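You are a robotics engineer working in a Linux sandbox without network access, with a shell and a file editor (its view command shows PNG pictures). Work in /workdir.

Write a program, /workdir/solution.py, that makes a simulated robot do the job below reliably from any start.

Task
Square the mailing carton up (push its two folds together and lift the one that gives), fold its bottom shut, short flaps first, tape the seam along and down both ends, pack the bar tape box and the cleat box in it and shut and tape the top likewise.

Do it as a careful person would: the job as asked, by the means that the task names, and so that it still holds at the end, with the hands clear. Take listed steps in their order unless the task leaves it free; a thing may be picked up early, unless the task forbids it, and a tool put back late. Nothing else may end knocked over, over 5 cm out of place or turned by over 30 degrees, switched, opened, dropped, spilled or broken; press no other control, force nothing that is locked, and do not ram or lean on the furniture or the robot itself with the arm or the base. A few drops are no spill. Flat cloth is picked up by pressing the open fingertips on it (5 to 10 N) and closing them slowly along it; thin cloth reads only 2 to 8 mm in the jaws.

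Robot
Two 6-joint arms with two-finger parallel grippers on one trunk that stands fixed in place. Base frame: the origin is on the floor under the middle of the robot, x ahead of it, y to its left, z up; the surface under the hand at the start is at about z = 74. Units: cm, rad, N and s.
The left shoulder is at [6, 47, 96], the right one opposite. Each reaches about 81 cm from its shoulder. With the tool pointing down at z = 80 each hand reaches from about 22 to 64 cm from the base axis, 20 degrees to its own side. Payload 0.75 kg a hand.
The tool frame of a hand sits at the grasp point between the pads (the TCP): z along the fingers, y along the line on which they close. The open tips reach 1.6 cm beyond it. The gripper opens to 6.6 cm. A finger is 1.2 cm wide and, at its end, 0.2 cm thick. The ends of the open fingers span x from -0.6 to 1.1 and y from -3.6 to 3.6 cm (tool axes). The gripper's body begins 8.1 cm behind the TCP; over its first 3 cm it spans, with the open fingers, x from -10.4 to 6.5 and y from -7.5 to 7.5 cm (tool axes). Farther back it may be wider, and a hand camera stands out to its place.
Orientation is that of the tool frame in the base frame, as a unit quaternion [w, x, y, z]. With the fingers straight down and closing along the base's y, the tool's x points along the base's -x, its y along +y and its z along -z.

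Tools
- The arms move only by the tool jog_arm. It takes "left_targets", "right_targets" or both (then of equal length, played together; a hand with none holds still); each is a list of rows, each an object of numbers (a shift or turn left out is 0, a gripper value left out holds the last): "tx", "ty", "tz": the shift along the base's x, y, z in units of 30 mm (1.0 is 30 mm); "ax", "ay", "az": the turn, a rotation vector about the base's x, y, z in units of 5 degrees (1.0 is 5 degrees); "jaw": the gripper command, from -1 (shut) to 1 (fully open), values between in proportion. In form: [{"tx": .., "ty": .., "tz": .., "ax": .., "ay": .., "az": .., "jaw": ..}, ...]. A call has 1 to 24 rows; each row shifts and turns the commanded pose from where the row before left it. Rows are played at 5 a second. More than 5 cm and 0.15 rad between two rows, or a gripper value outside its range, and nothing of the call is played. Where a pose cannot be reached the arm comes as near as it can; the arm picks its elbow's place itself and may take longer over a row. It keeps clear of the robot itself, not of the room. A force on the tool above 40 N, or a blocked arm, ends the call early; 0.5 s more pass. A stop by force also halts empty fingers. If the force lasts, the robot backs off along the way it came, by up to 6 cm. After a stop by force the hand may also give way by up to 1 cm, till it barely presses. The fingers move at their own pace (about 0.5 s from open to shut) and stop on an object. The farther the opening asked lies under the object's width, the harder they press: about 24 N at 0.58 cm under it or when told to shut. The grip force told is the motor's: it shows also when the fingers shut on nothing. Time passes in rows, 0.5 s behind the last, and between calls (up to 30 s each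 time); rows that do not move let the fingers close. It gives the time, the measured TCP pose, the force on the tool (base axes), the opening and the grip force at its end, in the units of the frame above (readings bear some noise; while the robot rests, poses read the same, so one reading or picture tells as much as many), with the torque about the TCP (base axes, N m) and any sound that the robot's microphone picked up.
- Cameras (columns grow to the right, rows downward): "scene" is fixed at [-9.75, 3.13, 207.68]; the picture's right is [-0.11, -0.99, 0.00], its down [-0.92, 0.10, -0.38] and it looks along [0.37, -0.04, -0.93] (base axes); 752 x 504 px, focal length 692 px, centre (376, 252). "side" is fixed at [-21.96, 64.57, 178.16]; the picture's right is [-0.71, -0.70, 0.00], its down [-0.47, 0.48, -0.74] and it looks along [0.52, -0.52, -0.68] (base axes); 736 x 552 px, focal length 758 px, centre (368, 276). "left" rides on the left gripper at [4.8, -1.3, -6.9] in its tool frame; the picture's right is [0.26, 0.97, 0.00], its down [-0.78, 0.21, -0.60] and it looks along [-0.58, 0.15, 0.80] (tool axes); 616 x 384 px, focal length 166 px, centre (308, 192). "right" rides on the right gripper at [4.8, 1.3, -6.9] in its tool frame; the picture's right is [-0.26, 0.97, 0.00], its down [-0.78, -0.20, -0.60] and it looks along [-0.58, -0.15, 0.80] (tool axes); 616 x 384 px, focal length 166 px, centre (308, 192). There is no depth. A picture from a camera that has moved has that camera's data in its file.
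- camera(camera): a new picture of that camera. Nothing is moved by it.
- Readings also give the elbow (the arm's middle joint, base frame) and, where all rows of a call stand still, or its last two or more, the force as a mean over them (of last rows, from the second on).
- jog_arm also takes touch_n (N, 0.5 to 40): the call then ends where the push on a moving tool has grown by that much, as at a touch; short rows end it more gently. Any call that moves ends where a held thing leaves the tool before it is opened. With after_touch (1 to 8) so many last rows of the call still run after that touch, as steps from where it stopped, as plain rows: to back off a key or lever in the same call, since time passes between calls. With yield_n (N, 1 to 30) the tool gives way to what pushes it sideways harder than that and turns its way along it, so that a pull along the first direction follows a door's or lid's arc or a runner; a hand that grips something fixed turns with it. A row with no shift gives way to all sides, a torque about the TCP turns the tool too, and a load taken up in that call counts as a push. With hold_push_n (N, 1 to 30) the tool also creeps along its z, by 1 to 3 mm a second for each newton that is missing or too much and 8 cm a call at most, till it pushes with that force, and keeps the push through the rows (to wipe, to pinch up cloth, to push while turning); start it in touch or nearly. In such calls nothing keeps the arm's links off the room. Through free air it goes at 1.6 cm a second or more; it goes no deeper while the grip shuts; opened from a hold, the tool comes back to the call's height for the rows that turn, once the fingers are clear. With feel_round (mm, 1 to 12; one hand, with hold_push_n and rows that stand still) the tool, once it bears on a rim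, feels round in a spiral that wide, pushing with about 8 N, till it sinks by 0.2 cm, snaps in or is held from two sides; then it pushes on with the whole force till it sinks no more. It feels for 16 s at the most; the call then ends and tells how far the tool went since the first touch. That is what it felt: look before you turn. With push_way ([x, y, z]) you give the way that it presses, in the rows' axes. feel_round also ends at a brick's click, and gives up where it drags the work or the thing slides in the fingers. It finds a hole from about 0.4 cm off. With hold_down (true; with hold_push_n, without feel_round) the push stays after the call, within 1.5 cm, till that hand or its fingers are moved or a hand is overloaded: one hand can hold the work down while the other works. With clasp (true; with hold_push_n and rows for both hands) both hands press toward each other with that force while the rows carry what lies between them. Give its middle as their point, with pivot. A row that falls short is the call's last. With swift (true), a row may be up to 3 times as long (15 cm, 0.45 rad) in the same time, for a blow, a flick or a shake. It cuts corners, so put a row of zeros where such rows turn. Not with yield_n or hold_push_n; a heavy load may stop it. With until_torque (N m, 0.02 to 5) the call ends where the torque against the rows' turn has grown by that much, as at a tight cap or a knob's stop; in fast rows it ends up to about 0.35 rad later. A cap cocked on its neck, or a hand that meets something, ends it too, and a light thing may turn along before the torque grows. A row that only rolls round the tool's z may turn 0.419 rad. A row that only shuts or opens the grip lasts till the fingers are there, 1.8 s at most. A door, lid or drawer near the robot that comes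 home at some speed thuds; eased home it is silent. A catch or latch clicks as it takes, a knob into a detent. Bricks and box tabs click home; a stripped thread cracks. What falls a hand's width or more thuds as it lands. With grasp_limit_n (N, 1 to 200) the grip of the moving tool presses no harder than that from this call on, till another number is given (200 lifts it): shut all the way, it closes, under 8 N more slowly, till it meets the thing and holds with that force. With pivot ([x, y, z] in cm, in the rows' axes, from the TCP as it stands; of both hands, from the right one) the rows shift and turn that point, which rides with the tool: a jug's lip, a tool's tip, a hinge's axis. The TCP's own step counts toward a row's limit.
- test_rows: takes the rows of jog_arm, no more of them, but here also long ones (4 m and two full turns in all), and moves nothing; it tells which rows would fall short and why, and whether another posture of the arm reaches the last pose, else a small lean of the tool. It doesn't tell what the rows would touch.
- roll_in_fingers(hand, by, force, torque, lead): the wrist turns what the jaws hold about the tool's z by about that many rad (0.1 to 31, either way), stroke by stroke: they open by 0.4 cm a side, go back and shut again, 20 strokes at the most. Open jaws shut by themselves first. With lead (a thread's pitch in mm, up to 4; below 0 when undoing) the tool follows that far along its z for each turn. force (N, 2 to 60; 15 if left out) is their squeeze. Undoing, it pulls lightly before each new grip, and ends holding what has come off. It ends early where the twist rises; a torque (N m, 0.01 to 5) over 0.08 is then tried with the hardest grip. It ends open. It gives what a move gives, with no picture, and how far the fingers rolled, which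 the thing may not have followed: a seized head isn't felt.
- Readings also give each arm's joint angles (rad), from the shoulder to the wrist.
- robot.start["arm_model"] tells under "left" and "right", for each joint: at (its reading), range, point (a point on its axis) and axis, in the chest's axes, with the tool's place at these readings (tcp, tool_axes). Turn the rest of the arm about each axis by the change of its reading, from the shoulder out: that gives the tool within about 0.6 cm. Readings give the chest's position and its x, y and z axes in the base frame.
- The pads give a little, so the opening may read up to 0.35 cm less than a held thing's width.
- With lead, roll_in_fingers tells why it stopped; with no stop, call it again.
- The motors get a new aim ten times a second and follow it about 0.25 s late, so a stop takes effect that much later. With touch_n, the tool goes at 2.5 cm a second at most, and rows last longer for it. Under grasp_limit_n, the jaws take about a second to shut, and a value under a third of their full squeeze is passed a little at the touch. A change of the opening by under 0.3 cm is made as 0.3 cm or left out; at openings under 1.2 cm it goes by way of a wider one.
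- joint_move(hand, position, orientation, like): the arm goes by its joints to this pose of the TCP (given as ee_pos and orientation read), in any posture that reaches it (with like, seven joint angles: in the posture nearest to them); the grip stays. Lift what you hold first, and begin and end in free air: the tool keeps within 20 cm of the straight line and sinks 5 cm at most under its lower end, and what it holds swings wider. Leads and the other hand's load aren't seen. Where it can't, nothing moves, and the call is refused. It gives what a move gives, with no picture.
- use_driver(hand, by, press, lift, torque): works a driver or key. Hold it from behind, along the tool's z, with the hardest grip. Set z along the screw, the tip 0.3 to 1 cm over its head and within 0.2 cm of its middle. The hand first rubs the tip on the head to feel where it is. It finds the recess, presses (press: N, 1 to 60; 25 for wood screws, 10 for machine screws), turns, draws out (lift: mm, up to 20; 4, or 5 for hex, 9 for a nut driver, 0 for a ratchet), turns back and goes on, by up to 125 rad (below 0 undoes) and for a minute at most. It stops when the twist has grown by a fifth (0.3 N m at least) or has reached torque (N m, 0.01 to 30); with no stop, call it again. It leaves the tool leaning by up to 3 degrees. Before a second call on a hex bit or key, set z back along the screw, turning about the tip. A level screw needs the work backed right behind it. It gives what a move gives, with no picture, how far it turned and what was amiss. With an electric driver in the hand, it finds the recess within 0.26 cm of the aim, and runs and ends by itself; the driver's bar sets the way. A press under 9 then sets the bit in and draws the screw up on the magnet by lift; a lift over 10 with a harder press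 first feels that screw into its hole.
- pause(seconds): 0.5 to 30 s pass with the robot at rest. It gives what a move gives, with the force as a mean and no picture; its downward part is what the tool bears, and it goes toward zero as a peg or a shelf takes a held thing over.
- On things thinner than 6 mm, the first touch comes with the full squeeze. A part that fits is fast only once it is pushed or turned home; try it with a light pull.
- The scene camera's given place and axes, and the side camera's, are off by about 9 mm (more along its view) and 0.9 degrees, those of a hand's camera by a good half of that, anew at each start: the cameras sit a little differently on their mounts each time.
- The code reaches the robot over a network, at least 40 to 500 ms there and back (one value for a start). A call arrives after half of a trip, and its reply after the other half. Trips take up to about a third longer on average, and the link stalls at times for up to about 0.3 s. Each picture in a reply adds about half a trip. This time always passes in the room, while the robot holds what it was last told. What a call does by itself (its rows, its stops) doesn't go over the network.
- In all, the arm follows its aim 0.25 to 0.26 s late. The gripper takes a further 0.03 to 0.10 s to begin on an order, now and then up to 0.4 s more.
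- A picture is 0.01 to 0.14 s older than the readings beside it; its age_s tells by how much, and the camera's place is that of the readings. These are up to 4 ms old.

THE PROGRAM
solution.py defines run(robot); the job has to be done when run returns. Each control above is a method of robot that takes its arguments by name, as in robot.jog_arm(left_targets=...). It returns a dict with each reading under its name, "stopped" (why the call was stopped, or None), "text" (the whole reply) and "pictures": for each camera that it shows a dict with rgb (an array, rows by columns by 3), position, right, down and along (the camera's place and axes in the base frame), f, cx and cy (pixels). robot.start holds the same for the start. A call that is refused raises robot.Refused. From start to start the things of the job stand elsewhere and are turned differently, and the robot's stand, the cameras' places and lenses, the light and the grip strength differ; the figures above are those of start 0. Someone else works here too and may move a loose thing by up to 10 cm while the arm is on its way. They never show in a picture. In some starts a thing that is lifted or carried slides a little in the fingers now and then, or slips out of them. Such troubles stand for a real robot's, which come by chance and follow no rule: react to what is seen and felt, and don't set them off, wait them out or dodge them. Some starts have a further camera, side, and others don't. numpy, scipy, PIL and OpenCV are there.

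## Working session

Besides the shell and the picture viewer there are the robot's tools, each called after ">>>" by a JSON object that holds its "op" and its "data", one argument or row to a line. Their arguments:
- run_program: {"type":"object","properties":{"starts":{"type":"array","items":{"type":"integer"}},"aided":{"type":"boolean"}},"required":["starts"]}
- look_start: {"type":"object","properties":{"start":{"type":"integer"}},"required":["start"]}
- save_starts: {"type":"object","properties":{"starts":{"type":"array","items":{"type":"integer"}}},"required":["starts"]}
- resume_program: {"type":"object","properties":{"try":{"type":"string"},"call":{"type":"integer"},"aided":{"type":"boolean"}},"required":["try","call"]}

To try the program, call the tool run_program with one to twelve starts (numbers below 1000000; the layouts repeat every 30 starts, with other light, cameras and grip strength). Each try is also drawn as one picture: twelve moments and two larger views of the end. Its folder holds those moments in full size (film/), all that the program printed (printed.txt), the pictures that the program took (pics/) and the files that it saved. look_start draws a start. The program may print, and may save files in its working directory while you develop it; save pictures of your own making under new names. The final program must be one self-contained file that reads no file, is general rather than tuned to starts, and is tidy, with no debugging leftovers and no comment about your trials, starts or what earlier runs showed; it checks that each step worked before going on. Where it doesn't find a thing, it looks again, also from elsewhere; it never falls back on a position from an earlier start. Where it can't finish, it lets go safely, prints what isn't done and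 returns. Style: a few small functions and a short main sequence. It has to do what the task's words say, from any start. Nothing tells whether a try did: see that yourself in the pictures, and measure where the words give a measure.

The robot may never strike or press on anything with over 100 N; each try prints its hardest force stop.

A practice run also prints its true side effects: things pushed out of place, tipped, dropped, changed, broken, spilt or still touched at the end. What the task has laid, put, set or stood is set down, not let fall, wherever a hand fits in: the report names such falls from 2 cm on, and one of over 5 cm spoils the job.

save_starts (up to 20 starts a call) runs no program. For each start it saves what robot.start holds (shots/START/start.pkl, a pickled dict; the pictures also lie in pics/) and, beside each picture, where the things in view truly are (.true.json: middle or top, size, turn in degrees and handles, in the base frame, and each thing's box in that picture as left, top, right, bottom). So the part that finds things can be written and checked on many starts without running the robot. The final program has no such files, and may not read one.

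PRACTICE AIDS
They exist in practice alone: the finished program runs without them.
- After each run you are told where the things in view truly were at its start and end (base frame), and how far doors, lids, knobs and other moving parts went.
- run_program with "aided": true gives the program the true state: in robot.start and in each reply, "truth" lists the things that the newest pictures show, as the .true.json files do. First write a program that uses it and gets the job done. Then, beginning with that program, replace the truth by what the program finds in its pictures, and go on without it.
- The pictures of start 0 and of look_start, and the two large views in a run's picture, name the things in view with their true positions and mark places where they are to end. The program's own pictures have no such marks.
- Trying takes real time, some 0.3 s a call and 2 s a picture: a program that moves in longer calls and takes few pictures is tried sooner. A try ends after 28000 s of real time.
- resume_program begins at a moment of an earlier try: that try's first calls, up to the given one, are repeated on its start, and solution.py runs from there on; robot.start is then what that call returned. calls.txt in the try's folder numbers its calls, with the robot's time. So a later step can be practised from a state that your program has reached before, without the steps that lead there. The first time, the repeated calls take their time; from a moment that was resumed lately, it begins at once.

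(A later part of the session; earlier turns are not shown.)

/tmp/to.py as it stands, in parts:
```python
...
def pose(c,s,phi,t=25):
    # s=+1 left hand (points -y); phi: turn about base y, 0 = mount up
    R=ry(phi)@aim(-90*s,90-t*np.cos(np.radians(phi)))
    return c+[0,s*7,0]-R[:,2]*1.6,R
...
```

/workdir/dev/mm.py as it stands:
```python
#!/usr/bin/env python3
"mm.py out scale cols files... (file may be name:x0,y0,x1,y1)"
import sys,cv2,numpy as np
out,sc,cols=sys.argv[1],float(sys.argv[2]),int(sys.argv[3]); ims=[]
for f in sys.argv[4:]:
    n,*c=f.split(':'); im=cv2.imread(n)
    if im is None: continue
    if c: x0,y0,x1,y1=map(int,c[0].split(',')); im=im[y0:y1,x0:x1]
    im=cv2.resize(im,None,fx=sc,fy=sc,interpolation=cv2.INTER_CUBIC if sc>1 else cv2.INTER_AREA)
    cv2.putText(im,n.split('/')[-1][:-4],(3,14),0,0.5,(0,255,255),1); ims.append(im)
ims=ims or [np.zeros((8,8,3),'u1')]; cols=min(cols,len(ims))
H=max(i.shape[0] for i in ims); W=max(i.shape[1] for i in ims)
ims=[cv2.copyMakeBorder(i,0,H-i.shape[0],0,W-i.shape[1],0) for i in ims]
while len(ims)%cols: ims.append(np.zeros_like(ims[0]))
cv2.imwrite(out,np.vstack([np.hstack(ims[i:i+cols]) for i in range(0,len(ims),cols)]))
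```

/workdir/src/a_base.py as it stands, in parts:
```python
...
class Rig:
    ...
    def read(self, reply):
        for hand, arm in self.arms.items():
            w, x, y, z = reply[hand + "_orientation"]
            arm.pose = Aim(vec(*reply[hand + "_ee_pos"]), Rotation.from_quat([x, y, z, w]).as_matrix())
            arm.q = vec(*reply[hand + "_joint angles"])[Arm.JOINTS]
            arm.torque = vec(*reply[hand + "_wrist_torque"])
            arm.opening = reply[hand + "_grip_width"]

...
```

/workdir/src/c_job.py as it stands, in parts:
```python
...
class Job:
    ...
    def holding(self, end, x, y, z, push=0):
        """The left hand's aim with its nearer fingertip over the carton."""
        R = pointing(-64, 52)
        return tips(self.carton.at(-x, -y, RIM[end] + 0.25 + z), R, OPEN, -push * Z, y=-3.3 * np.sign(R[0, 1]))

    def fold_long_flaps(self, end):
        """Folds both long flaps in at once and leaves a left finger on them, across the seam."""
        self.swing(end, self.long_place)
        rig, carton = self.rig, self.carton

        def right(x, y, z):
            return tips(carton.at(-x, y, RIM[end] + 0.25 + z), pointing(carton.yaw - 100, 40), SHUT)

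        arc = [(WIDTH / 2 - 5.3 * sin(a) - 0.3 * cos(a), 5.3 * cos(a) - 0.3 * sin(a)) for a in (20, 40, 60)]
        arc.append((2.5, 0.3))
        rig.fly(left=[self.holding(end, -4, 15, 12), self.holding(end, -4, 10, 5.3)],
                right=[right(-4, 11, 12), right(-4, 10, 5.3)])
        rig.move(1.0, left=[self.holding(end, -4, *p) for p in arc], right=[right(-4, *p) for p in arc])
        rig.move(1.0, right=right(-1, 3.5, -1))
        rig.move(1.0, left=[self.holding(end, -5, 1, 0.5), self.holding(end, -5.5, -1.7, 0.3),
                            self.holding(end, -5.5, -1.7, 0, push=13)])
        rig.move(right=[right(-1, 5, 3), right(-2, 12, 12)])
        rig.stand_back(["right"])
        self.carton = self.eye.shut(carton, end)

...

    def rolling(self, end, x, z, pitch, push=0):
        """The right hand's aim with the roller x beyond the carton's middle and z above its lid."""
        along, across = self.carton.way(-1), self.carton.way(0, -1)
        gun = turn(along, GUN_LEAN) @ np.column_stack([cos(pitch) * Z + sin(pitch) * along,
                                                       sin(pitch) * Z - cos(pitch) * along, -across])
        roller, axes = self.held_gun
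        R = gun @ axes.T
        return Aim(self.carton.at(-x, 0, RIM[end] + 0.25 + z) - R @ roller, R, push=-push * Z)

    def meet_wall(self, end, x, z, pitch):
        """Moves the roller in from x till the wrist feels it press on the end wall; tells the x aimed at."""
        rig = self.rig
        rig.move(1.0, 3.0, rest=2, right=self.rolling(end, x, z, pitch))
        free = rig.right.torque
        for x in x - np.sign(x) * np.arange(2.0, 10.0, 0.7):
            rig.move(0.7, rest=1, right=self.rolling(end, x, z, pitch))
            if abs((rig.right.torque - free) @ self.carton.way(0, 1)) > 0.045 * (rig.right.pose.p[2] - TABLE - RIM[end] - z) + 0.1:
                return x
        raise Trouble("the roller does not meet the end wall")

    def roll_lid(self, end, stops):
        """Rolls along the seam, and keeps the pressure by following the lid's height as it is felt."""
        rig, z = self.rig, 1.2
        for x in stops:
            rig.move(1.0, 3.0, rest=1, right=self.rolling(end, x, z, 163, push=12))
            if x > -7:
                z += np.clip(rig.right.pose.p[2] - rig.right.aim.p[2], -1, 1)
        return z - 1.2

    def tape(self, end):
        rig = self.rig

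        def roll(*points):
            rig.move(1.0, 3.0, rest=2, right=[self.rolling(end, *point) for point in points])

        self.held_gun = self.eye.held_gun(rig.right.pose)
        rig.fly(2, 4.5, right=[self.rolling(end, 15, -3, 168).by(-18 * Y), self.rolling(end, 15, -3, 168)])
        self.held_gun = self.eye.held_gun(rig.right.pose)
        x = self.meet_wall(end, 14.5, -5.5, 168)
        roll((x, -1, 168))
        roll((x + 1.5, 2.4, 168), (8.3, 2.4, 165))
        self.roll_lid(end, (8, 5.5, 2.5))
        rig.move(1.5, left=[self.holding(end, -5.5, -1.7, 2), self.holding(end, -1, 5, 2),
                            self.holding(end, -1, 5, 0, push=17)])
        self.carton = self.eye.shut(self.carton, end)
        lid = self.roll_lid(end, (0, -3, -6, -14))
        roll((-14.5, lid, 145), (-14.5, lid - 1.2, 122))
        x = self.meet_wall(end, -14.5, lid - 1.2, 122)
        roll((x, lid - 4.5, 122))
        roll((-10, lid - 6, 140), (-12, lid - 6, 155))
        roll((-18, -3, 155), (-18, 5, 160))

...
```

```bash
cd /workdir && cat dev/wrap.py && cat dev/prep
```

```text
"development wrapper: logging, checkpoints, truth"
import sys,pickle,traceback,os,cv2,numpy as np,core,time
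from core import *
np.set_printoptions(precision=2,suppress=True,linewidth=220,floatmode='maxprec')
A=np.array
class Proxy:
    def __init__(s,rb): s.rb=rb; s.start=rb.start; s.Refused=rb.Refused; s.n=0; s.truth={}; s.last=rb.start; s.note(rb.start); s.fresh=set()
    def note(s,r):
        s.fresh=set()
        for t in r.get('truth') or []: s.truth[t['name']]=t; s.fresh.add(t['name'])
    def call(s,f,**k):
        r=getattr(s.rb,f)(**k); s.n+=1; s.note(r)
        if f!='camera': s.last=r
        else: s.pic=r['pictures'][k['camera']]; s.cam=k['camera']
        for k in r:
            if 'out of reach' in k: print('SHORT',k[:5],r[k][:110])
        if r.get('stopped'): print('STOP',r['stopped'][:120])
        if r.get('sound'): print('SOUND',r['sound'])
        return r
    def jog_arm(s,**k): return s.call('jog_arm',**k)
    def pause(s,**k): return s.call('pause',**k)
    def camera(s,**k): return s.call('camera',**k)
    def T(s,n): return s.truth.get(n) or s.truth.get('mailing carton '+n)
def state(P):
    c=P.T('mailing carton'); t=''
    for e in('bottom','top'): t+=' '+e[0]+':'+','.join('%.0f'%P.T(f'{w} {e} flap')['now'] if P.T(f'{w} {e} flap') else '?' for w in('left','right','front','back'))
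    return f"box {c['centre']} yaw {c['yaw']:.0f} tilt {c['tilt']} wall {(P.T('left wall') or {}).get('now')}{t}" if c else ''
def gun_frame(P,R):
    g=P.T('red tape gun'); c=A(g['centre']); d=c-g['handles'][0]; d/=np.linalg.norm(d); n=np.cross(d,-R[:,1]); n/=np.linalg.norm(n); e=np.cross(n,d); a=np.arctan2(1.73,9.37)
    G=np.column_stack([d*np.cos(a)-e*np.sin(a),d*np.sin(a)+e*np.cos(a),n]); return c+G@ROLLER,G
class Truth:
    "what Eye tells, from the true state"
    def __init__(s,P): s.P=P
    def cams(s,m,a):
        return {'box':['left'],'gun':['right']}.get(m,['scene'])
    def spot(s,n): t=s.P.T(n); return Spot(*t['centre'][:2],t['yaw'])
    def survey(s): return FRONT.get(int(os.getcwd().split('start')[-1])%30 if 'start' in os.getcwd() else 0,22),s.flat(None),s.gun(None),{n:s.spot(n) for n in BOXES}
    def box(s,n,guess): return s.spot(n)
    def gun(s,guess): return s.spot('red tape gun')
    def flat(s,guess): return s.spot('mailing carton').moved(7)
    def lying(s,guess): return s.spot('mailing carton'),(s.P.T('left wall') if 'mailing carton left wall' in s.P.fresh else s.P.T('right wall'))['now']
    def standing(s,guess,end):
        f=s.P.T('mailing carton'); c=(A(f['centre'])+s.P.T('back wall')['centre'])/2 if {'mailing carton','mailing carton back wall'}<=s.P.fresh else s.P.T('inside')['top']
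        return Spot(c[0],c[1],guess.yaw+wrap(s.P.T('inside')['yaw']-guess.yaw,180))
    shut=standing
    def held_gun(s,pose):
        r,G=gun_frame(s.P,pose.R); t=pose.R.T@G[:,0]
        print('   held: roller',pose.R.T@(r-pose.p),'beta %.0f play %.0f'%(np.degrees(np.arctan2(t[0],t[2])),np.degrees(np.arcsin(t[1]))))
        return pose.R.T@(r-pose.p),pose.R.T@G
FRONT={0: 25.75, 1: 30.5, 2: 25.25, 3: 23.125, 4: 24.75, 5: 27.4375, 6: 26.75, 7: 23.75, 8: 21.0, 9: 26.5, 10: 30.75, 11: 30.0, 12: 6.6875, 13: 30.0, 14: 16.5, 15: 21.0, 16: 28.25, 17: 25.25, 18: 28.5, 19: 31.25, 20: 31.5, 21: 16.5, 22: 23.0, 23: 26.0, 24: 24.0, 25: 29.75, 26: 24.25, 27: 26.5, 28: 24.75, 29: 29.5}
def save_pic(P,name,extra=None):
    d=dict(P.pic); cv2.imwrite(name+'.png',d.pop('rgb')[...,::-1])
    pickle.dump(dict(cam=d,name=P.cam,truth={k:P.truth[k] for k in P.fresh},**(extra or {})),open(name+'.pk','wb'))
class Spy:
    def __init__(s,P,job,mode): s.P,s.job,s.mode,s.real=P,job,mode,job.eye; s.true=Truth(P)
    def __getattr__(s,m):
        def f(*a):
            for c in s.true.cams(m,a):
                s.P.camera(camera=c); save_pic(s.P,'%03d_%s'%(s.P.n,m),dict(args=a,poses={h:tuple(x.pose[:2]) for h,x in s.job.rig.arms.items()}))
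            v=getattr(s.true,m)(*a)
            if m!='held_gun': print('  see',s.P.n,m,rnd(v),state(s.P) if m not in('box','gun') else '')
            return v
        return f
def rnd(v):
    if isinstance(v,dict): return {k:rnd(x) for k,x in v.items()}
    if isinstance(v,(tuple,list)): return tuple(rnd(x) for x in v)
    return round(float(v),1) if np.isscalar(v) and not isinstance(v,str) else v
def inspect(P,job,end):
    c=job.carton; rig=job.rig; z=RIM[end]
    try:
        for name,a in (('near',Aim(c.at(17,3,z+2),pointing(50,25,-45))),('far',Aim(c.at(-15,6,z+1),pointing(100,35,60)))):
            rig.fly(right=[Aim(c.at(0,14,z+9),pointing(70,30)),a.by(5*Z),a]); P.camera(camera='right'); save_pic(P,'i_'+name); rig.shift('right',6*Z)
    except Trouble as e: print('inspect',e)
def run(robot,cfg):
    sys.stdout=open('log.txt','w',buffering=1); P=Proxy(robot); job=Job(P); t0=time.time()
    if 'from' in cfg:
        ck=pickle.load(open(cfg['from'],'rb')); P.n=ck['n']; P.truth=ck['truth']; job.__dict__.update(ck['job']); job.eye.__dict__.update(ck.get('eye',{}))
        if 'call' in cfg: P.n=int(cfg['call'])
        else:
            for h,a in job.rig.arms.items(): a.__dict__.update(ck['arms'][h])
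        cfg['step']=cfg.get('at',cfg['step'])
    eye=job.eye; job.eye=Spy(P,job,cfg.get('eye','truth')); watch=cfg.get('watch','').split(','); move=Rig.move; cur=['']
    def logged(s,*a,**k):
        try: move(s,*a,**k)
        finally:
            fr=[f for f in traceback.extract_stack() if f.filename.endswith('core.py') and f.name not in('fly','shift','grip','move','stand_back','roll','run','<lambda>','touch')]
            w=cur[0] in watch or (fr and fr[-1].name in watch); r=P.last; t=''
            for h in SIDES:
                if h in k:
                    m=s.arms[h]; t+=f" {h[0].upper()} {np.round(m.pose.p,1)} d{np.round(m.pose.p-m.aim.p,1)} F{np.round(r[h+'_force'])} T{m.torque} w{m.opening}"
            line=f"#{P.n} {fr[-1].name if fr else ''}:{fr[-1].lineno if fr else ''}{t}"; open('moves.txt','a').write(line+'\n')
            if w and not any(f.name in('fly','stand_back') for f in traceback.extract_stack()):
                P.camera(camera=cfg.get('cam','scene')); save_pic(P,'w%03d'%P.n); print(line)
                if cur[0].startswith('tape') and s.right.opening<3 and 'right' in k:
                    p,G=gun_frame(P,s.right.pose.R); c=Truth(P).standing(job.carton,0); C=turn(Z,c.yaw+180); x=C.T@G[:,0]; t=s.right.pose.R.T@G[:,0]
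                    print('      roller',np.round(C.T@(p-c.at(z=RIM['bottom' if cur[0][-1]=='1' else 'top']+.25)),1),'u %.0f lean %.0f beta %.0f play %.0f'%(180-np.degrees(np.arctan2(x[0],-x[2])),np.degrees(np.arcsin(x[1])),np.degrees(np.arctan2(t[0],t[2])),np.degrees(np.arcsin(t[1]))),rnd(c))
                else: print('     ',state(P))
    Rig.move=logged
    if "x" in cfg: exec(cfg["x"])
    go='from' not in cfg
    try:
        for name,step in steps(job):
            go=go or name==cfg['step']
            if not go: continue
            cur[0]=name
            pickle.dump(dict(n=P.n,truth=P.truth,job={k:v for k,v in job.__dict__.items() if k not in('rig','eye')},eye={k:v for k,v in eye.__dict__.items() if k not in('robot','rig')},arms={h:dict(a.__dict__) for h,a in job.rig.arms.items()}),open(f'ck_{name}.pkl','wb')); open(f'ck_{name}.n','w').write(str(P.n))
            if name==cfg.get('to'): break
            print('==',name,P.n,'t',P.last.get('time_s'),'real %.0f'%(time.time()-t0)); step()
    except Trouble as e:
        print('TROUBLE',cur[0],e,[(f.name,f.lineno) for f in traceback.extract_tb(e.__traceback__)[1:]])
        if hasattr(robot,'dry'): return
        P.camera(camera='scene'); save_pic(P,'trouble'); print(state(P))
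    except Exception: traceback.print_exc(file=sys.stdout)
    if 'inspect' in cfg: inspect(P,job,cfg['inspect'])
    print('end',P.n,'real %.0f'%(time.time()-t0))
#!/usr/bin/env python3
"prep [from=TRY:step] [to=step] [watch=a,b] [eye=truth|both|real] [x=...]: sets up the dev solution.py"
import sys,json,os,glob,pickle
os.system('/workdir/dev/build'); cfg=dict(a.split('=',1) for a in sys.argv[1:])
if 'from' in cfg:
    t,s=cfg['from'].split(':'); f=glob.glob(f'/workdir/runs/{t}*/ck_{s}.pkl')[0]; cfg['from']=f; cfg['step']=s
    print('resume',f.split('/')[-2],'call',int(open(f[:-4]+'.n').read()))
open('/workdir/solution.py','w').write(f"import sys; sys.path.insert(0,'/workdir/dev')\nimport wrap\ndef run(robot): wrap.run(robot,{cfg!r})\n")
```

```bash
cd /workdir && ls runs | tail -5; cat runs/067_start1/log.txt | cut -c1-200 | tail -45; cat dev/log
```

```text
063_start1
064_start1
065_start1
066_start1
067_start1
== gun1 141 t 286.3 real 0
  see 144 gun (53.7, -53.2, 15.0) 
  see 146 gun (53.7, -53.2, 15.0) 
== tape1 151 t 311.6 real 36
   held: roller [ 9.34  3.7  18.4 ] beta 27 play 1
   held: roller [ 8.86  3.51 18.69] beta 26 play 0
#157 meet_wall:622 R [ 56.4 -21.7 106.1] d[ 0.2 -0.1 -0.7] F[12.  4. -3.] T[-0.05  0.14  0.11] w2.16
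      roller [14.6 -0.1 -6.2] u 168 lean 3 beta 25 play 0 (42.8, -19.5, 176.0)
#159 meet_wall:625 R [ 54.4 -21.5 106.2] d[ 0.3 -0.1 -0.6] F[15.  4. -1.] T[-0.04  0.28  0.1 ] w2.16
      roller [12.7 -0.  -6.1] u 168 lean 3 beta 25 play 1 (42.8, -19.5, 176.0)
#161 meet_wall:625 R [ 53.7 -21.6 106.3] d[ 0.3 -0.2 -0.5] F[15.  4.  0.] T[-0.05  0.28  0.11] w2.16
      roller [12.  -0.2 -6.1] u 168 lean 3 beta 25 play 1 (42.8, -19.5, 176.0)
#163 meet_wall:625 R [ 53.2 -21.7 106.5] d[ 0.5 -0.4 -0.3] F[14.  5. -0.] T[0.04 0.01 0.07] w2.16
      roller [11.8 -0.5 -5.8] u 168 lean 2 beta 26 play 0 (42.8, -19.5, 176.0)
#165 meet_wall:625 R [ 52.9 -21.9 106.6] d[ 0.8 -0.7 -0.2] F[17.  5. -1.] T[ 0.13 -0.33  0.02] w2.16
      roller [11.7 -0.7 -5.7] u 167 lean 3 beta 26 play 0 (42.8, -19.5, 176.0)
#167 meet_wall:625 R [ 52.4 -22.1 106.8] d[ 1.  -0.9 -0.1] F[17.  4. -1.] T[ 0.13 -0.67  0.02] w2.16
      roller [11.6 -0.8 -5.5] u 166 lean 3 beta 25 play -1 (42.8, -19.5, 176.0)
#169 meet_wall:625 R [ 51.7 -22.2 106.8] d[ 1.1 -1.   0. ] F[17.  4. -2.] T[ 0.09 -0.75  0.05] w2.18
      roller [11.7 -0.9 -5.4] u 164 lean 2 beta 26 play -2 (42.8, -19.5, 175.0)
#171 meet_wall:625 R [ 51.1 -22.2 106.8] d[ 1.2 -1.1  0. ] F[18.  4. -1.] T[ 0.04 -0.83  0.08] w2.2
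      roller [11.7 -0.9 -5.3] u 162 lean 3 beta 26 play -3 (42.7, -19.5, 175.0)
#173 meet_wall:625 R [ 50.6 -22.3 106.9] d[ 1.3 -1.3  0.1] F[18.  4. -2.] T[-0.03 -0.81  0.05] w2.24
      roller [11.6 -1.  -5.3] u 162 lean 3 beta 25 play -4 (42.5, -19.6, 175.0)
#175 meet_wall:625 R [ 49.9 -22.4 106.9] d[ 1.3 -1.4  0.1] F[18.  2. -2.] T[-0.08 -0.69 -0.03] w2.24
      roller [11.9 -1.  -5.2] u 161 lean 2 beta 26 play -5 (41.8, -19.5, 174.0)
#177 meet_wall:625 R [ 49.2 -22.3 106.9] d[ 1.3 -1.4  0.1] F[18.  3. -2.] T[-0.02 -0.79 -0.06] w2.24
      roller [11.8 -1.  -5.2] u 161 lean 2 beta 26 play -5 (41.2, -19.4, 174.0)
#179 meet_wall:625 R [ 48.4 -22.3 106.9] d[ 1.3 -1.4  0.1] F[17.  3. -2.] T[-0.05 -0.72 -0.04] w2.24
      roller [11.6 -0.9 -5.2] u 162 lean 3 beta 25 play -4 (40.4, -19.3, 174.0)
#181 meet_wall:625 R [ 47.8 -22.2 107. ] d[ 1.4 -1.4  0.2] F[17.  2. -2.] T[-0.05 -0.73 -0.03] w2.24
      roller [11.5 -1.2 -5.1] u 162 lean 2 beta 26 play -4 (39.9, -19.2, 174.0)
TROUBLE tape1 the roller does not meet the end wall [('<lambda>', 711), ('tape', 648), ('meet_wall', 628)]
#!/bin/sh
d=${1:-$(/workdir/dev/last)}; sed 's/ *$//' $d/log.txt | cut -c1-200 | awk '/^#/{printf "%s",$0;next}{sub(/^ +/," ");print}'
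```

```bash
cd /workdir && cat runs/066_start1/log.txt | cut -c1-200 | tail -45; ls runs/066_start1
```

```text
#172 meet_wall:621 R [ 52.4 -22.1 106.8] d[ 1.1 -1.   0.1] F[17.  4. -0.] T[ 0.07 -0.75 -0.02] w2.16
      roller [11.8 -0.6 -5.3] u 165 lean 3 beta 26 play -1 (42.8, -19.5, 175.0)
#174 meet_wall:621 R [ 51.7 -22.3 106.8] d[ 1.1 -1.2  0.1] F[16.  2. -2.] T[-0.02 -0.78 -0.05] w2.18
      roller [11.8 -0.6 -5.3] u 164 lean 3 beta 27 play -1 (42.5, -19.6, 174.0)
#176 tape:637 R [ 51.3 -21.9 112.3] d[ 0.7 -0.8  0.6] F[-7. -5. -8.] T[-0.05 -0.52  0.1 ] w2.18
      roller [11.3 -0.2  0.1] u 164 lean 3 beta 26 play -1 (42.5, -19.6, 174.0)
#178 tape:638 R [ 50.6 -22.  112.6] d[ 1.2 -1.  -0.8] F[15.  3.  6.] T[ 0.07 -0.65  0.09] w2.18
      roller [11.3 -0.8  0.4] u 162 lean 2 beta 26 play -2 (42.5, -19.6, 174.0)
#180 tape:639 R [ 43.4 -21.  113.3] d[ 0.4 -0.4 -0.1] F[8. 3. 7.] T[-0.18 -0.24  0.13] w2.18
      roller [ 5.9 -0.5  1.3] u 161 lean 2 beta 28 play -2 (41.1, -19.7, 172.0)
#182 tape:640 L [ 44.8 -11.9  92.2] d[ 0.2 -0.1 -0.2] F[-6.  9. 22.] T[-0.45  0.65 -0.02] w6.6
      box [40.0, -26.8, 86.1] yaw -8 tilt 90 wall 89.1 b:92,93,89,90 t:0,0,1,0
#184 tape:642 R [ 36.1 -20.4 113.2] d[ 0.3 -0.3 -0.1] F[8. 3. 3.] T[-0.06  0.04  0.11] w2.18
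      roller [-1.1 -1.   1.3] u 160 lean 1 beta 28 play -2 (41.1, -19.7, 172.0)
#186 tape:643 R [ 29.8 -19.8 113. ] d[ 0.  -0.2 -0.1] F[6. 4. 2.] T[-0.07  0.19  0.11] w2.18
      roller [-6.7 -1.4  1.3] u 158 lean 1 beta 28 play -1 (41.1, -19.7, 172.0)
#189 tape:644 R [ 12.5 -18.3 105.3] d[-0.1 -0.2  1.2] F[ 1.  1. -1.] T[-0.09  0.51  0.1 ] w2.16
      roller [-12.6  -1.7   0.5] u 120 lean 2 beta 29 play 1 (41.1, -19.7, 172.0)
#191 meet_wall:618 R [ 12.5 -18.4 103.8] d[-0.  -0.3  1.2] F[1. 0. 0.] T[-0.14  0.36 -0.13] w2.16
      roller [-12.7  -1.8  -1.2] u 121 lean 2 beta 29 play 2 (41.1, -19.7, 172.0)
#193 meet_wall:621 R [ 14.  -18.3 103.8] d[-0.5 -0.1  1.2] F[-7.  5. -5.] T[ 0.08  0.78 -0.24] w2.16
      roller [-11.6  -1.1  -1.7] u 123 lean 3 beta 29 play 3 (41.1, -19.7, 172.0)
#195 meet_wall:621 R [ 14.5 -18.3 103.8] d[-0.7 -0.   1.2] F[-9.  5. -4.] T[ 0.13  1.03 -0.3 ] w2.18
      roller [-11.6  -0.8  -2.2] u 125 lean 4 beta 28 play 4 (41.1, -19.7, 172.0)
#197 meet_wall:621 R [ 15.1 -18.3 103.7] d[-0.8 -0.   1.1] F[-8.  5. -4.] T[ 0.09  1.08 -0.29] w2.24
      roller [-11.6  -0.4  -2.8] u 127 lean 5 beta 27 play 6 (41.1, -19.7, 172.0)
#199 meet_wall:621 R [ 15.4 -18.1 103.6] d[-1.2  0.2  1. ] F[-12.   5.  -4.] T[ 0.05  1.51 -0.37] w2.24
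      roller [-11.7   0.1  -3.2] u 128 lean 5 beta 27 play 7 (41.2, -19.7, 172.0)
#201 tape:646 R [ 15.5 -18.2 100.5] d[-1.1  0.1  1.1] F[-8.  1.  1.] T[-0.03  1.29 -0.19] w2.26
      roller [-11.7  -0.   -6.2] u 128 lean 4 beta 28 play 7 (41.5, -19.8, 173.0)
#203 tape:647 R [ 24.3 -19.  106.5] d[-0.7  0.3  1. ] F[-6. -3. -5.] T[ 0.06  0.38 -0.13] w2.26
      roller [-13.5  -0.5  -5.5] u 160 lean 2 beta 29 play 7 (41.7, -19.8, 173.0)
#205 tape:648 R [ 20.6 -18.7 117.7] d[-0.2  0.3  0.9] F[ -3.  -4. -10.] T[ 0.15  0.13 -0.1 ] w2.24
      roller [-18.7  -0.7   5.5] u 164 lean 2 beta 28 play 6 (41.7, -19.8, 173.0)
#210 put_gun_back:600 R [ 52.6 -55.4  90.5] d[ 0.3 -0.   1. ] F[-1.  0.  4.] T[-0.1  -0.26 -0.08] w2.18
      roller [ 31.1 -32.2 -14.7] u 133 lean 14 beta 31 play 2 (41.7, -19.8, 173.0)
#212 put_gun_back:601 R [ 48.7 -56.5  78.6] d[-0.2 -0.2  0.9] F[-7.  1.  1.] T[-0.11 -0.06  0.  ] w2.18
      roller [ 31.5 -32.1 -14.4] u 91 lean 19 beta 88 play 2 (41.7, -19.8, 173.0)
#214 put_gun_back:602 R [ 48.9 -56.3  78.7] d[0. 0. 1.] F[-7.  2.  1.] T[-0.06 -0.07  0.06] w6.6
      box [40.8, -26.9, 86.1] yaw -7 tilt 90 wall 89.1 b:92,92,89,90 t:0,0,1,1
#216 put_gun_back:603 R [ 49.  -56.3  88.4] d[ 0.1 -0.   0.7] F[ 0. -0. -5.] T[ 0.06 -0.09 -0.03] w6.6
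      box [40.8, -26.9, 86.1] yaw -7 tilt 90 wall 89.1 b:92,92,89,90 t:0,0,1,1
  see 218 gun (54.2, -53.8, 13.0) 
  see 221 shut (41.7, -19.8, 173.0) box [40.8, -26.9, 86.1] yaw -7 tilt 90 wall 89.1 b:92,92,89,90 t:0,0,1,1
end 221 real 212
144_gun.pk
144_gun.png
146_gun.pk
146_gun.png
157_held_gun.pk
157_held_gun.png
161_held_gun.pk
161_held_gun.png
218_gun.pk
218_gun.png
221_shut.pk
221_shut.png
calls.txt
ck_over.n
ck_over.pkl
ck_tape1.n
ck_tape1.pkl
film
film.png
log.txt
moves.txt
pics
printed.txt
solution.py
w148.pk
w148.png
w150.pk
w150.png
w152.pk
w152.png
w154.pk
w154.png
w156.pk
w156.png
w163.pk
w163.png
w165.pk
w165.png
w167.pk
w167.png
w169.pk
w169.png
w171.pk
w171.png
w173.pk
w173.png
w175.pk
w175.png
w177.pk
w177.png
w179.pk
w179.png
w181.pk
w181.png
w183.pk
w183.png
w185.pk
w185.png
w187.pk
w187.png
w190.pk
w190.png
w192.pk
w192.png
w194.pk
w194.png
w196.pk
w196.png
w198.pk
w198.png
w200.pk
w200.png
w202.pk
w202.png
w204.pk
w204.png
w206.pk
w206.png
w211.pk
w211.png
w213.pk
w213.png
w215.pk
w215.png
w217.pk
w217.png
```

```bash
cd /workdir && python3 - <<'E'
import re
s=open('src/c_job.py').read()
s=s.replace('''    def rolling(self, end, x, z, pitch, push=0):
        """The right hand's aim with the roller x beyond the carton's middle and z above its lid."""''','''    def rolling(self, end, x, z, pitch, down=0, inward=0):
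        """The right hand's aim with the roller x beyond the carton's middle and z above its lid."""''')
s=s.replace("- R @ roller, R, push=-push * Z)","- R @ roller, R,\n                   push=-down * Z - inward * np.sign(x) * along)")
s=s.replace("> 0.045 * (rig.right.pose.p[2] - TABLE - RIM[end] - z) + 0.1:","> 0.022 * (rig.right.pose.p[2] - TABLE - RIM[end] - z):")
s=s.replace("self.rolling(end, x, z, 163, push=12)","self.rolling(end, x, z, 163, down=12)")
s=s.replace('''        roll((x, -1, 168))
        roll((x + 1.5, 2.4, 168), (8.3, 2.4, 165))''','''        roll((x, -5.5, 168, 0, 4))
        roll((x, -1, 168, 0, 4))
        roll((x + 1.5, 2.4, 168), (8.3, 2.4, 165))''')
s=s.replace('''        roll((x, lid - 4.5, 122))
''','''        roll((x, lid - 1.2, 122, 0, 4))
        roll((x, lid - 4.5, 122, 0, 4))
''')
s=s.replace("self.holding(end, -5.5, -1.7, 0, push=13)","self.holding(end, -5.5, -1.7, 0, push=18)")
open('src/c_job.py','w').write(s)
E
dev/prep from=067:tape1 to=over watch=tape1 inspect=bottom "x=job.rig.move(1.0,left=job.holding('bottom',-5.5,-1.7,0,push=18))"
```

```text
resume 067_start1 call 151
```

>>> {"op": "resume_program", "data": {
  "try": "067_start1",
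  "call": 151,
  "aided": true
}}

```text
start 1: the program ran to its end; ended at 446 s after 76 calls; force stops 0; side effects: none; picture: runs/068_start1/film.png
truly, at the start (base frame, cm): mailing carton middle [45.1, -15.7, 74.2], turned -55.0 degrees; bar tape box middle [57.0, 7.0, 76.5], turned -90.0 degrees; mailing carton inside top [41.4, -18.3, 81.3], turned -55.0 degrees; cleat box middle [42.5, 4.6, 75.5], turned -46.0 degrees; mailing carton back bottom flap middle [46.1, -32.2, 75.1], turned to 0.0 degrees (shut 90.0, open 0.0); mailing carton back wall middle [53.2, -27.2, 75.1], turned to 178.0 degrees (shut 90.0, open 0.0); mailing carton front bottom flap middle [38.0, -20.7, 74.2], turned to 0.0 degrees (shut 90.0, open 0.0); mailing carton left bottom flap middle [36.6, -18.0, 74.8], turned to 0.0 degrees (shut 90.0, open 0.0); mailing carton left wall middle [43.3, -13.3, 74.8], turned to 2.0 degrees (shut 90.0, open 0.0); mailing carton back top flap middle [60.2, -22.2, 75.1], turned to 0.0 degrees (shut 90.0, open 0.0); red tape gun middle [53.7, -53.2, 76.9], turned 15.0 degrees; mailing carton front top flap middle [52.1, -10.8, 74.2], turned to 0.0 degrees (shut 90.0, open 0.0); mailing carton left top flap middle [50.1, -8.5, 74.8], turned to 0.0 degrees (shut 90.0, open 0.0)
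truly, at the end (base frame, cm): mailing carton middle [42.5, -26.6, 86.1], turned -4.0 degrees; bar tape box middle [52.6, 27.1, 76.5], turned -89.0 degrees; mailing carton inside top [43.1, -19.4, 90.6], turned -4.0 degrees; cleat box middle [35.4, 27.0, 75.5], turned -89.0 degrees; mailing carton right bottom flap middle [49.3, -20.1, 90.7], turned to 91.4 degrees (shut 90.0, open 0.0); mailing carton right wall middle [52.9, -20.2, 86.1], turned to 92.6 degrees (shut 90.0, open 0.0); mailing carton front bottom flap middle [42.8, -23.0, 91.2], turned to 90.3 degrees (shut 90.0, open 0.0); mailing carton back bottom flap middle [42.7, -15.8, 91.2], turned to 90.3 degrees (shut 90.0, open 0.0); mailing carton right top flap middle [52.9, -20.2, 77.9], turned to 0.0 degrees (shut 90.0, open 0.0); mailing carton back wall middle [43.0, -12.2, 86.1], turned to 87.4 degrees (shut 90.0, open 0.0); mailing carton left bottom flap middle [36.2, -18.7, 90.8], turned to 90.0 degrees (shut 90.0, open 0.0); mailing carton front top flap middle [42.5, -26.5, 77.5], turned to 1.0 degrees (shut 90.0, open 0.0); mailing carton back top flap middle [43.0, -12.2, 77.5], turned to 0.3 degrees (shut 90.0, open 0.0); mailing carton left wall middle [32.6, -18.6, 86.1], turned to 92.6 degrees (shut 90.0, open 0.0); mailing carton left top flap middle [32.6, -18.6, 77.9], turned to 0.0 degrees (shut 90.0, open 0.0); red tape gun middle [54.1, -53.6, 76.9], turned 13.0 degrees
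truly, parts that move: mailing carton back bottom flap turns from 90 (shut) to 0 (open) degrees: 0 at the start, 0 to 90.4 on the way, 90.3 at the end; mailing carton back wall turns from 90 (shut) to 0 (open) degrees: 178 at the start, 87.4 to 178 on the way, 87.4 at the end; mailing carton front bottom flap turns from 90 (shut) to 0 (open) degrees: 0 at the start, 0 to 90.4 on the way, 90.3 at the end; mailing carton left bottom flap turns from 90 (shut) to 0 (open) degrees: 0 at the start, 0 to 90.4 on the way, 90 at the end; mailing carton left wall turns from 90 (shut) to 0 (open) degrees: 2 at the start, 2 to 92.6 on the way, 92.6 at the end; mailing carton back top flap turns from 90 (shut) to 0 (open) degrees: 0 at the start, -0.1 to 0.7 on the way, 0.3 at the end; mailing carton front top flap turns from 90 (shut) to 0 (open) degrees: 0 at the start, 0 to 1.5 on the way, 1 at the end; mailing carton left top flap turns from 90 (shut) to 0 (open) degrees: 0 at the start, 0 to 0 on the way, 0 at the end
```

```bash
cd /workdir && dev/log; d=$(dev/last); python3 dev/mm.py m.png 1.3 2 $d/i_near.png $d/i_far.png $d/*_shut.png
```

```text
== tape1 152 t 313.2 real 2
 held: roller [ 9.1   3.96 18.5 ] beta 26 play 2
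 held: roller [ 8.88  3.67 18.64] beta 26 play 1
#158 meet_wall:623 R [ 56.5 -21.6 106.2] d[ 0.4 -0.1 -0.7] F[16.  4. -1.] T[0.01 0.3  0.12] w2.16 roller [14.8 -0.2 -6.2] u 168 lean 2 beta 26 play 1 (42.8, -19.5, 176.0)
#160 meet_wall:626 R [ 54.4 -21.5 106.3] d[ 0.3 -0.1 -0.5] F[15.  4. -0.] T[0.02 0.24 0.13] w2.16 roller [12.7 -0.  -6. ] u 168 lean 3 beta 25 play 1 (42.8, -19.5, 176.0)
#162 meet_wall:626 R [ 53.7 -21.4 106.3] d[ 0.3 -0.1 -0.5] F[15.  4. -1.] T[-0.03  0.27  0.11] w2.16 roller [11.9  0.  -6. ] u 168 lean 3 beta 25 play 1 (42.8, -19.5, 176.0)
#164 meet_wall:626 R [ 53.1 -21.6 106.5] d[ 0.4 -0.3 -0.3] F[15.  5. -1.] T[-0.01  0.1   0.1 ] w2.16 roller [11.7 -0.2 -5.8] u 168 lean 3 beta 25 play 1 (42.8, -19.5, 176.0)
#166 meet_wall:626 R [ 52.8 -21.8 106.7] d[ 0.8 -0.6 -0.2] F[16.  4. -1.] T[ 0.1  -0.35  0.04] w2.16 roller [11.8 -0.6 -5.6] u 166 lean 3 beta 26 play -0 (42.8, -19.5, 176.0)
#168 tape:650 R [ 52.4 -21.4 106.6] d[ 0.4 -0.2 -0.2] F[14.  3. -3.] T[-0.17 -0.68  0.11] w2.16 roller [11.8 -0.2 -5.7] u 165 lean 3 beta 26 play -2 (42.8, -19.5, 176.0)
#170 tape:651 R [ 52.2 -21.1 111.7] d[0.2 0.2 0.4] F[ -8.  -5. -10.] T[ 0.07 -0.73  0.1 ] w2.18 roller [11.6  0.3 -0.6] u 165 lean 3 beta 26 play -1 (42.8, -19.5, 176.0)
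#172 tape:652 R [ 49.3 -21.  114.4] d[ 0.5  0.1 -0.2] F[13.  5.  3.] T[-0.01  0.36  0.  ] w2.16 roller [8.8 0.1 2.1] u 165 lean 3 beta 25 play -0 (42.8, -19.5, 176.0)
#174 roll_lid:635 R [ 48.1 -21.  113.3] d[ 0.3 -0.1 -0. ] F[ 7.  4. 10.] T[ 0.21 -0.07 -0.02] w2.16 roller [ 8.7 -0.5  1.2] u 161 lean 2 beta 26 play -0 (42.8, -19.5, 176.0)
#176 roll_lid:635 R [ 45.9 -21.4 113.3] d[ 0.6 -0.6 -0. ] F[7. 3. 9.] T[-0.11 -0.37  0.14] w2.16 roller [ 6.8 -1.2  1.2] u 161 lean 1 beta 26 play -0 (42.8, -19.5, 176.0)
#178 roll_lid:635 R [ 42.9 -21.  113.3] d[ 0.6 -0.5 -0. ] F[6. 2. 8.] T[-0.06 -0.29  0.13] w2.16 roller [ 3.6 -0.9  1.2] u 161 lean 1 beta 25 play 0 (42.8, -19.5, 176.0)
#180 tape:654 L [ 44.8 -11.9  92.2] d[ 0.3 -0.  -0.2] F[-5.  7. 23.] T[-0.38  0.64 -0.01] w6.6 box [42.5, -26.6, 86.1] yaw -4 tilt 90 wall 92.6 b:90,91,90,90 t:0,0,1,0
 see 182 shut (42.8, -19.5, 176.0) box [42.5, -26.6, 86.1] yaw -4 tilt 90 wall 92.6 b:90,91,90,90 t:0,0,1,0
#183 roll_lid:635 R [ 40.4 -20.9 113.3] d[ 0.6 -0.5 -0.1] F[8. 2. 7.] T[-0.07 -0.3   0.15] w2.16 roller [ 1.3 -0.9  1.2] u 161 lean 2 beta 25 play -0 (42.8, -19.5, 176.0)
#185 roll_lid:635 R [ 37.3 -20.6 113.3] d[ 0.5 -0.4  0. ] F[7. 2. 7.] T[-0.07 -0.26  0.12] w2.16 roller [-2.1 -0.9  1.2] u 161 lean 1 beta 25 play 0 (42.8, -19.5, 176.0)
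#187 roll_lid:635 R [ 34.3 -20.4 113.3] d[ 0.5 -0.4 -0. ] F[6. 2. 7.] T[-0.09 -0.22  0.13] w2.16 roller [-4.8 -1.   1.2] u 161 lean 1 beta 26 play -1 (42.8, -19.5, 176.0)
#189 roll_lid:635 R [ 26.  -19.6 112.3] d[ 0.1 -0.2 -1. ] F[ 6.  4. -0.] T[0.11 0.12 0.08] w2.16 roller [-13.9  -1.4   0.1] u 163 lean -1 beta 26 play 0 (42.8, -19.4, 176.0)
#191 tape:658 R [ 12.7 -18.3 104.7] d[ 0.3 -0.1  0.8] F[0. 0. 0.] T[-0.13  0.48  0.08] w2.16 roller [-14.   -0.3  -0.1] u 120 lean 1 beta 26 play 1 (42.8, -19.4, 176.0)
#193 meet_wall:623 R [ 12.7 -18.3 104.7] d[ 0.3 -0.2  0.8] F[ 1.  0. -1.] T[-0.1   0.49  0.04] w2.16 roller [-14.   -0.3  -0.1] u 120 lean 1 beta 26 play 1 (42.8, -19.4, 176.0)
#195 meet_wall:626 R [ 14.7 -18.4 104.8] d[ 0.2 -0.2  0.9] F[-4.  5. -4.] T[ 0.08  0.49 -0.23] w2.16 roller [-11.9  -0.3   0.1] u 120 lean 1 beta 26 play 1 (42.8, -19.4, 176.0)
#197 meet_wall:626 R [ 15.3 -18.4 104.8] d[ 0.2 -0.1  0.9] F[-4.  4. -4.] T[ 0.07  0.51 -0.21] w2.16 roller [-11.5  -0.3  -0.1] u 121 lean 1 beta 26 play 2 (42.8, -19.4, 176.0)
#199 meet_wall:626 R [ 15.5 -18.2 105. ] d[-0.4  0.1  1.1] F[-8.  4. -2.] T[ 0.01  0.67 -0.26] w2.16 roller [-11.4   0.2  -0.2] u 121 lean 2 beta 27 play 2 (42.8, -19.4, 176.0)
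#201 meet_wall:626 R [ 16.1 -18.2 104.9] d[-0.5  0.2  1. ] F[-7.  4. -3.] T[ 0.07  0.88 -0.15] w2.2 roller [-11.5   0.5  -0.9] u 124 lean 3 beta 26 play 4 (42.8, -19.4, 176.0)
#203 tape:660 R [ 16.6 -18.4 104.9] d[ 0. -0.  1.] F[-6.  4. -3.] T[-0.02  1.3   0.3 ] w2.24 roller [-11.7   0.3  -1.6] u 127 lean 3 beta 25 play 7 (42.8, -19.4, 176.0)
#205 tape:661 R [ 16.6 -18.5 101.3] d[ 0.1 -0.1  0.7] F[-7.  1.  1.] T[-0.13  1.24 -0.1 ] w2.24 roller [-11.6  -0.2  -5.2] u 127 lean 2 beta 26 play 7 (42.8, -19.4, 176.0)
#207 tape:662 R [ 24.8 -19.4 106. ] d[-0.2 -0.   0.6] F[-4. -3. -7.] T[ 0.18  0.19 -0.04] w2.24 roller [-13.9  -0.   -5.9] u 160 lean 3 beta 25 play 6 (42.8, -19.4, 176.0)
#209 tape:663 R [ 20.9 -19.  117.4] d[0.1 0.  0.4] F[ -3.  -4. -10.] T[ 0.15  0.1  -0.1 ] w2.24 roller [-19.5  -0.1   5.2] u 164 lean 3 beta 25 play 6 (42.8, -19.4, 176.0)
== back1 210 t 397.1 real 142
 see 218 gun (54.1, -53.6, 13.0)
 see 221 shut (42.8, -19.4, 176.0) box [42.5, -26.6, 86.1] yaw -4 tilt 90 wall 92.6 b:90,91,90,90 t:0,0,1,0
end 227 real 198
```

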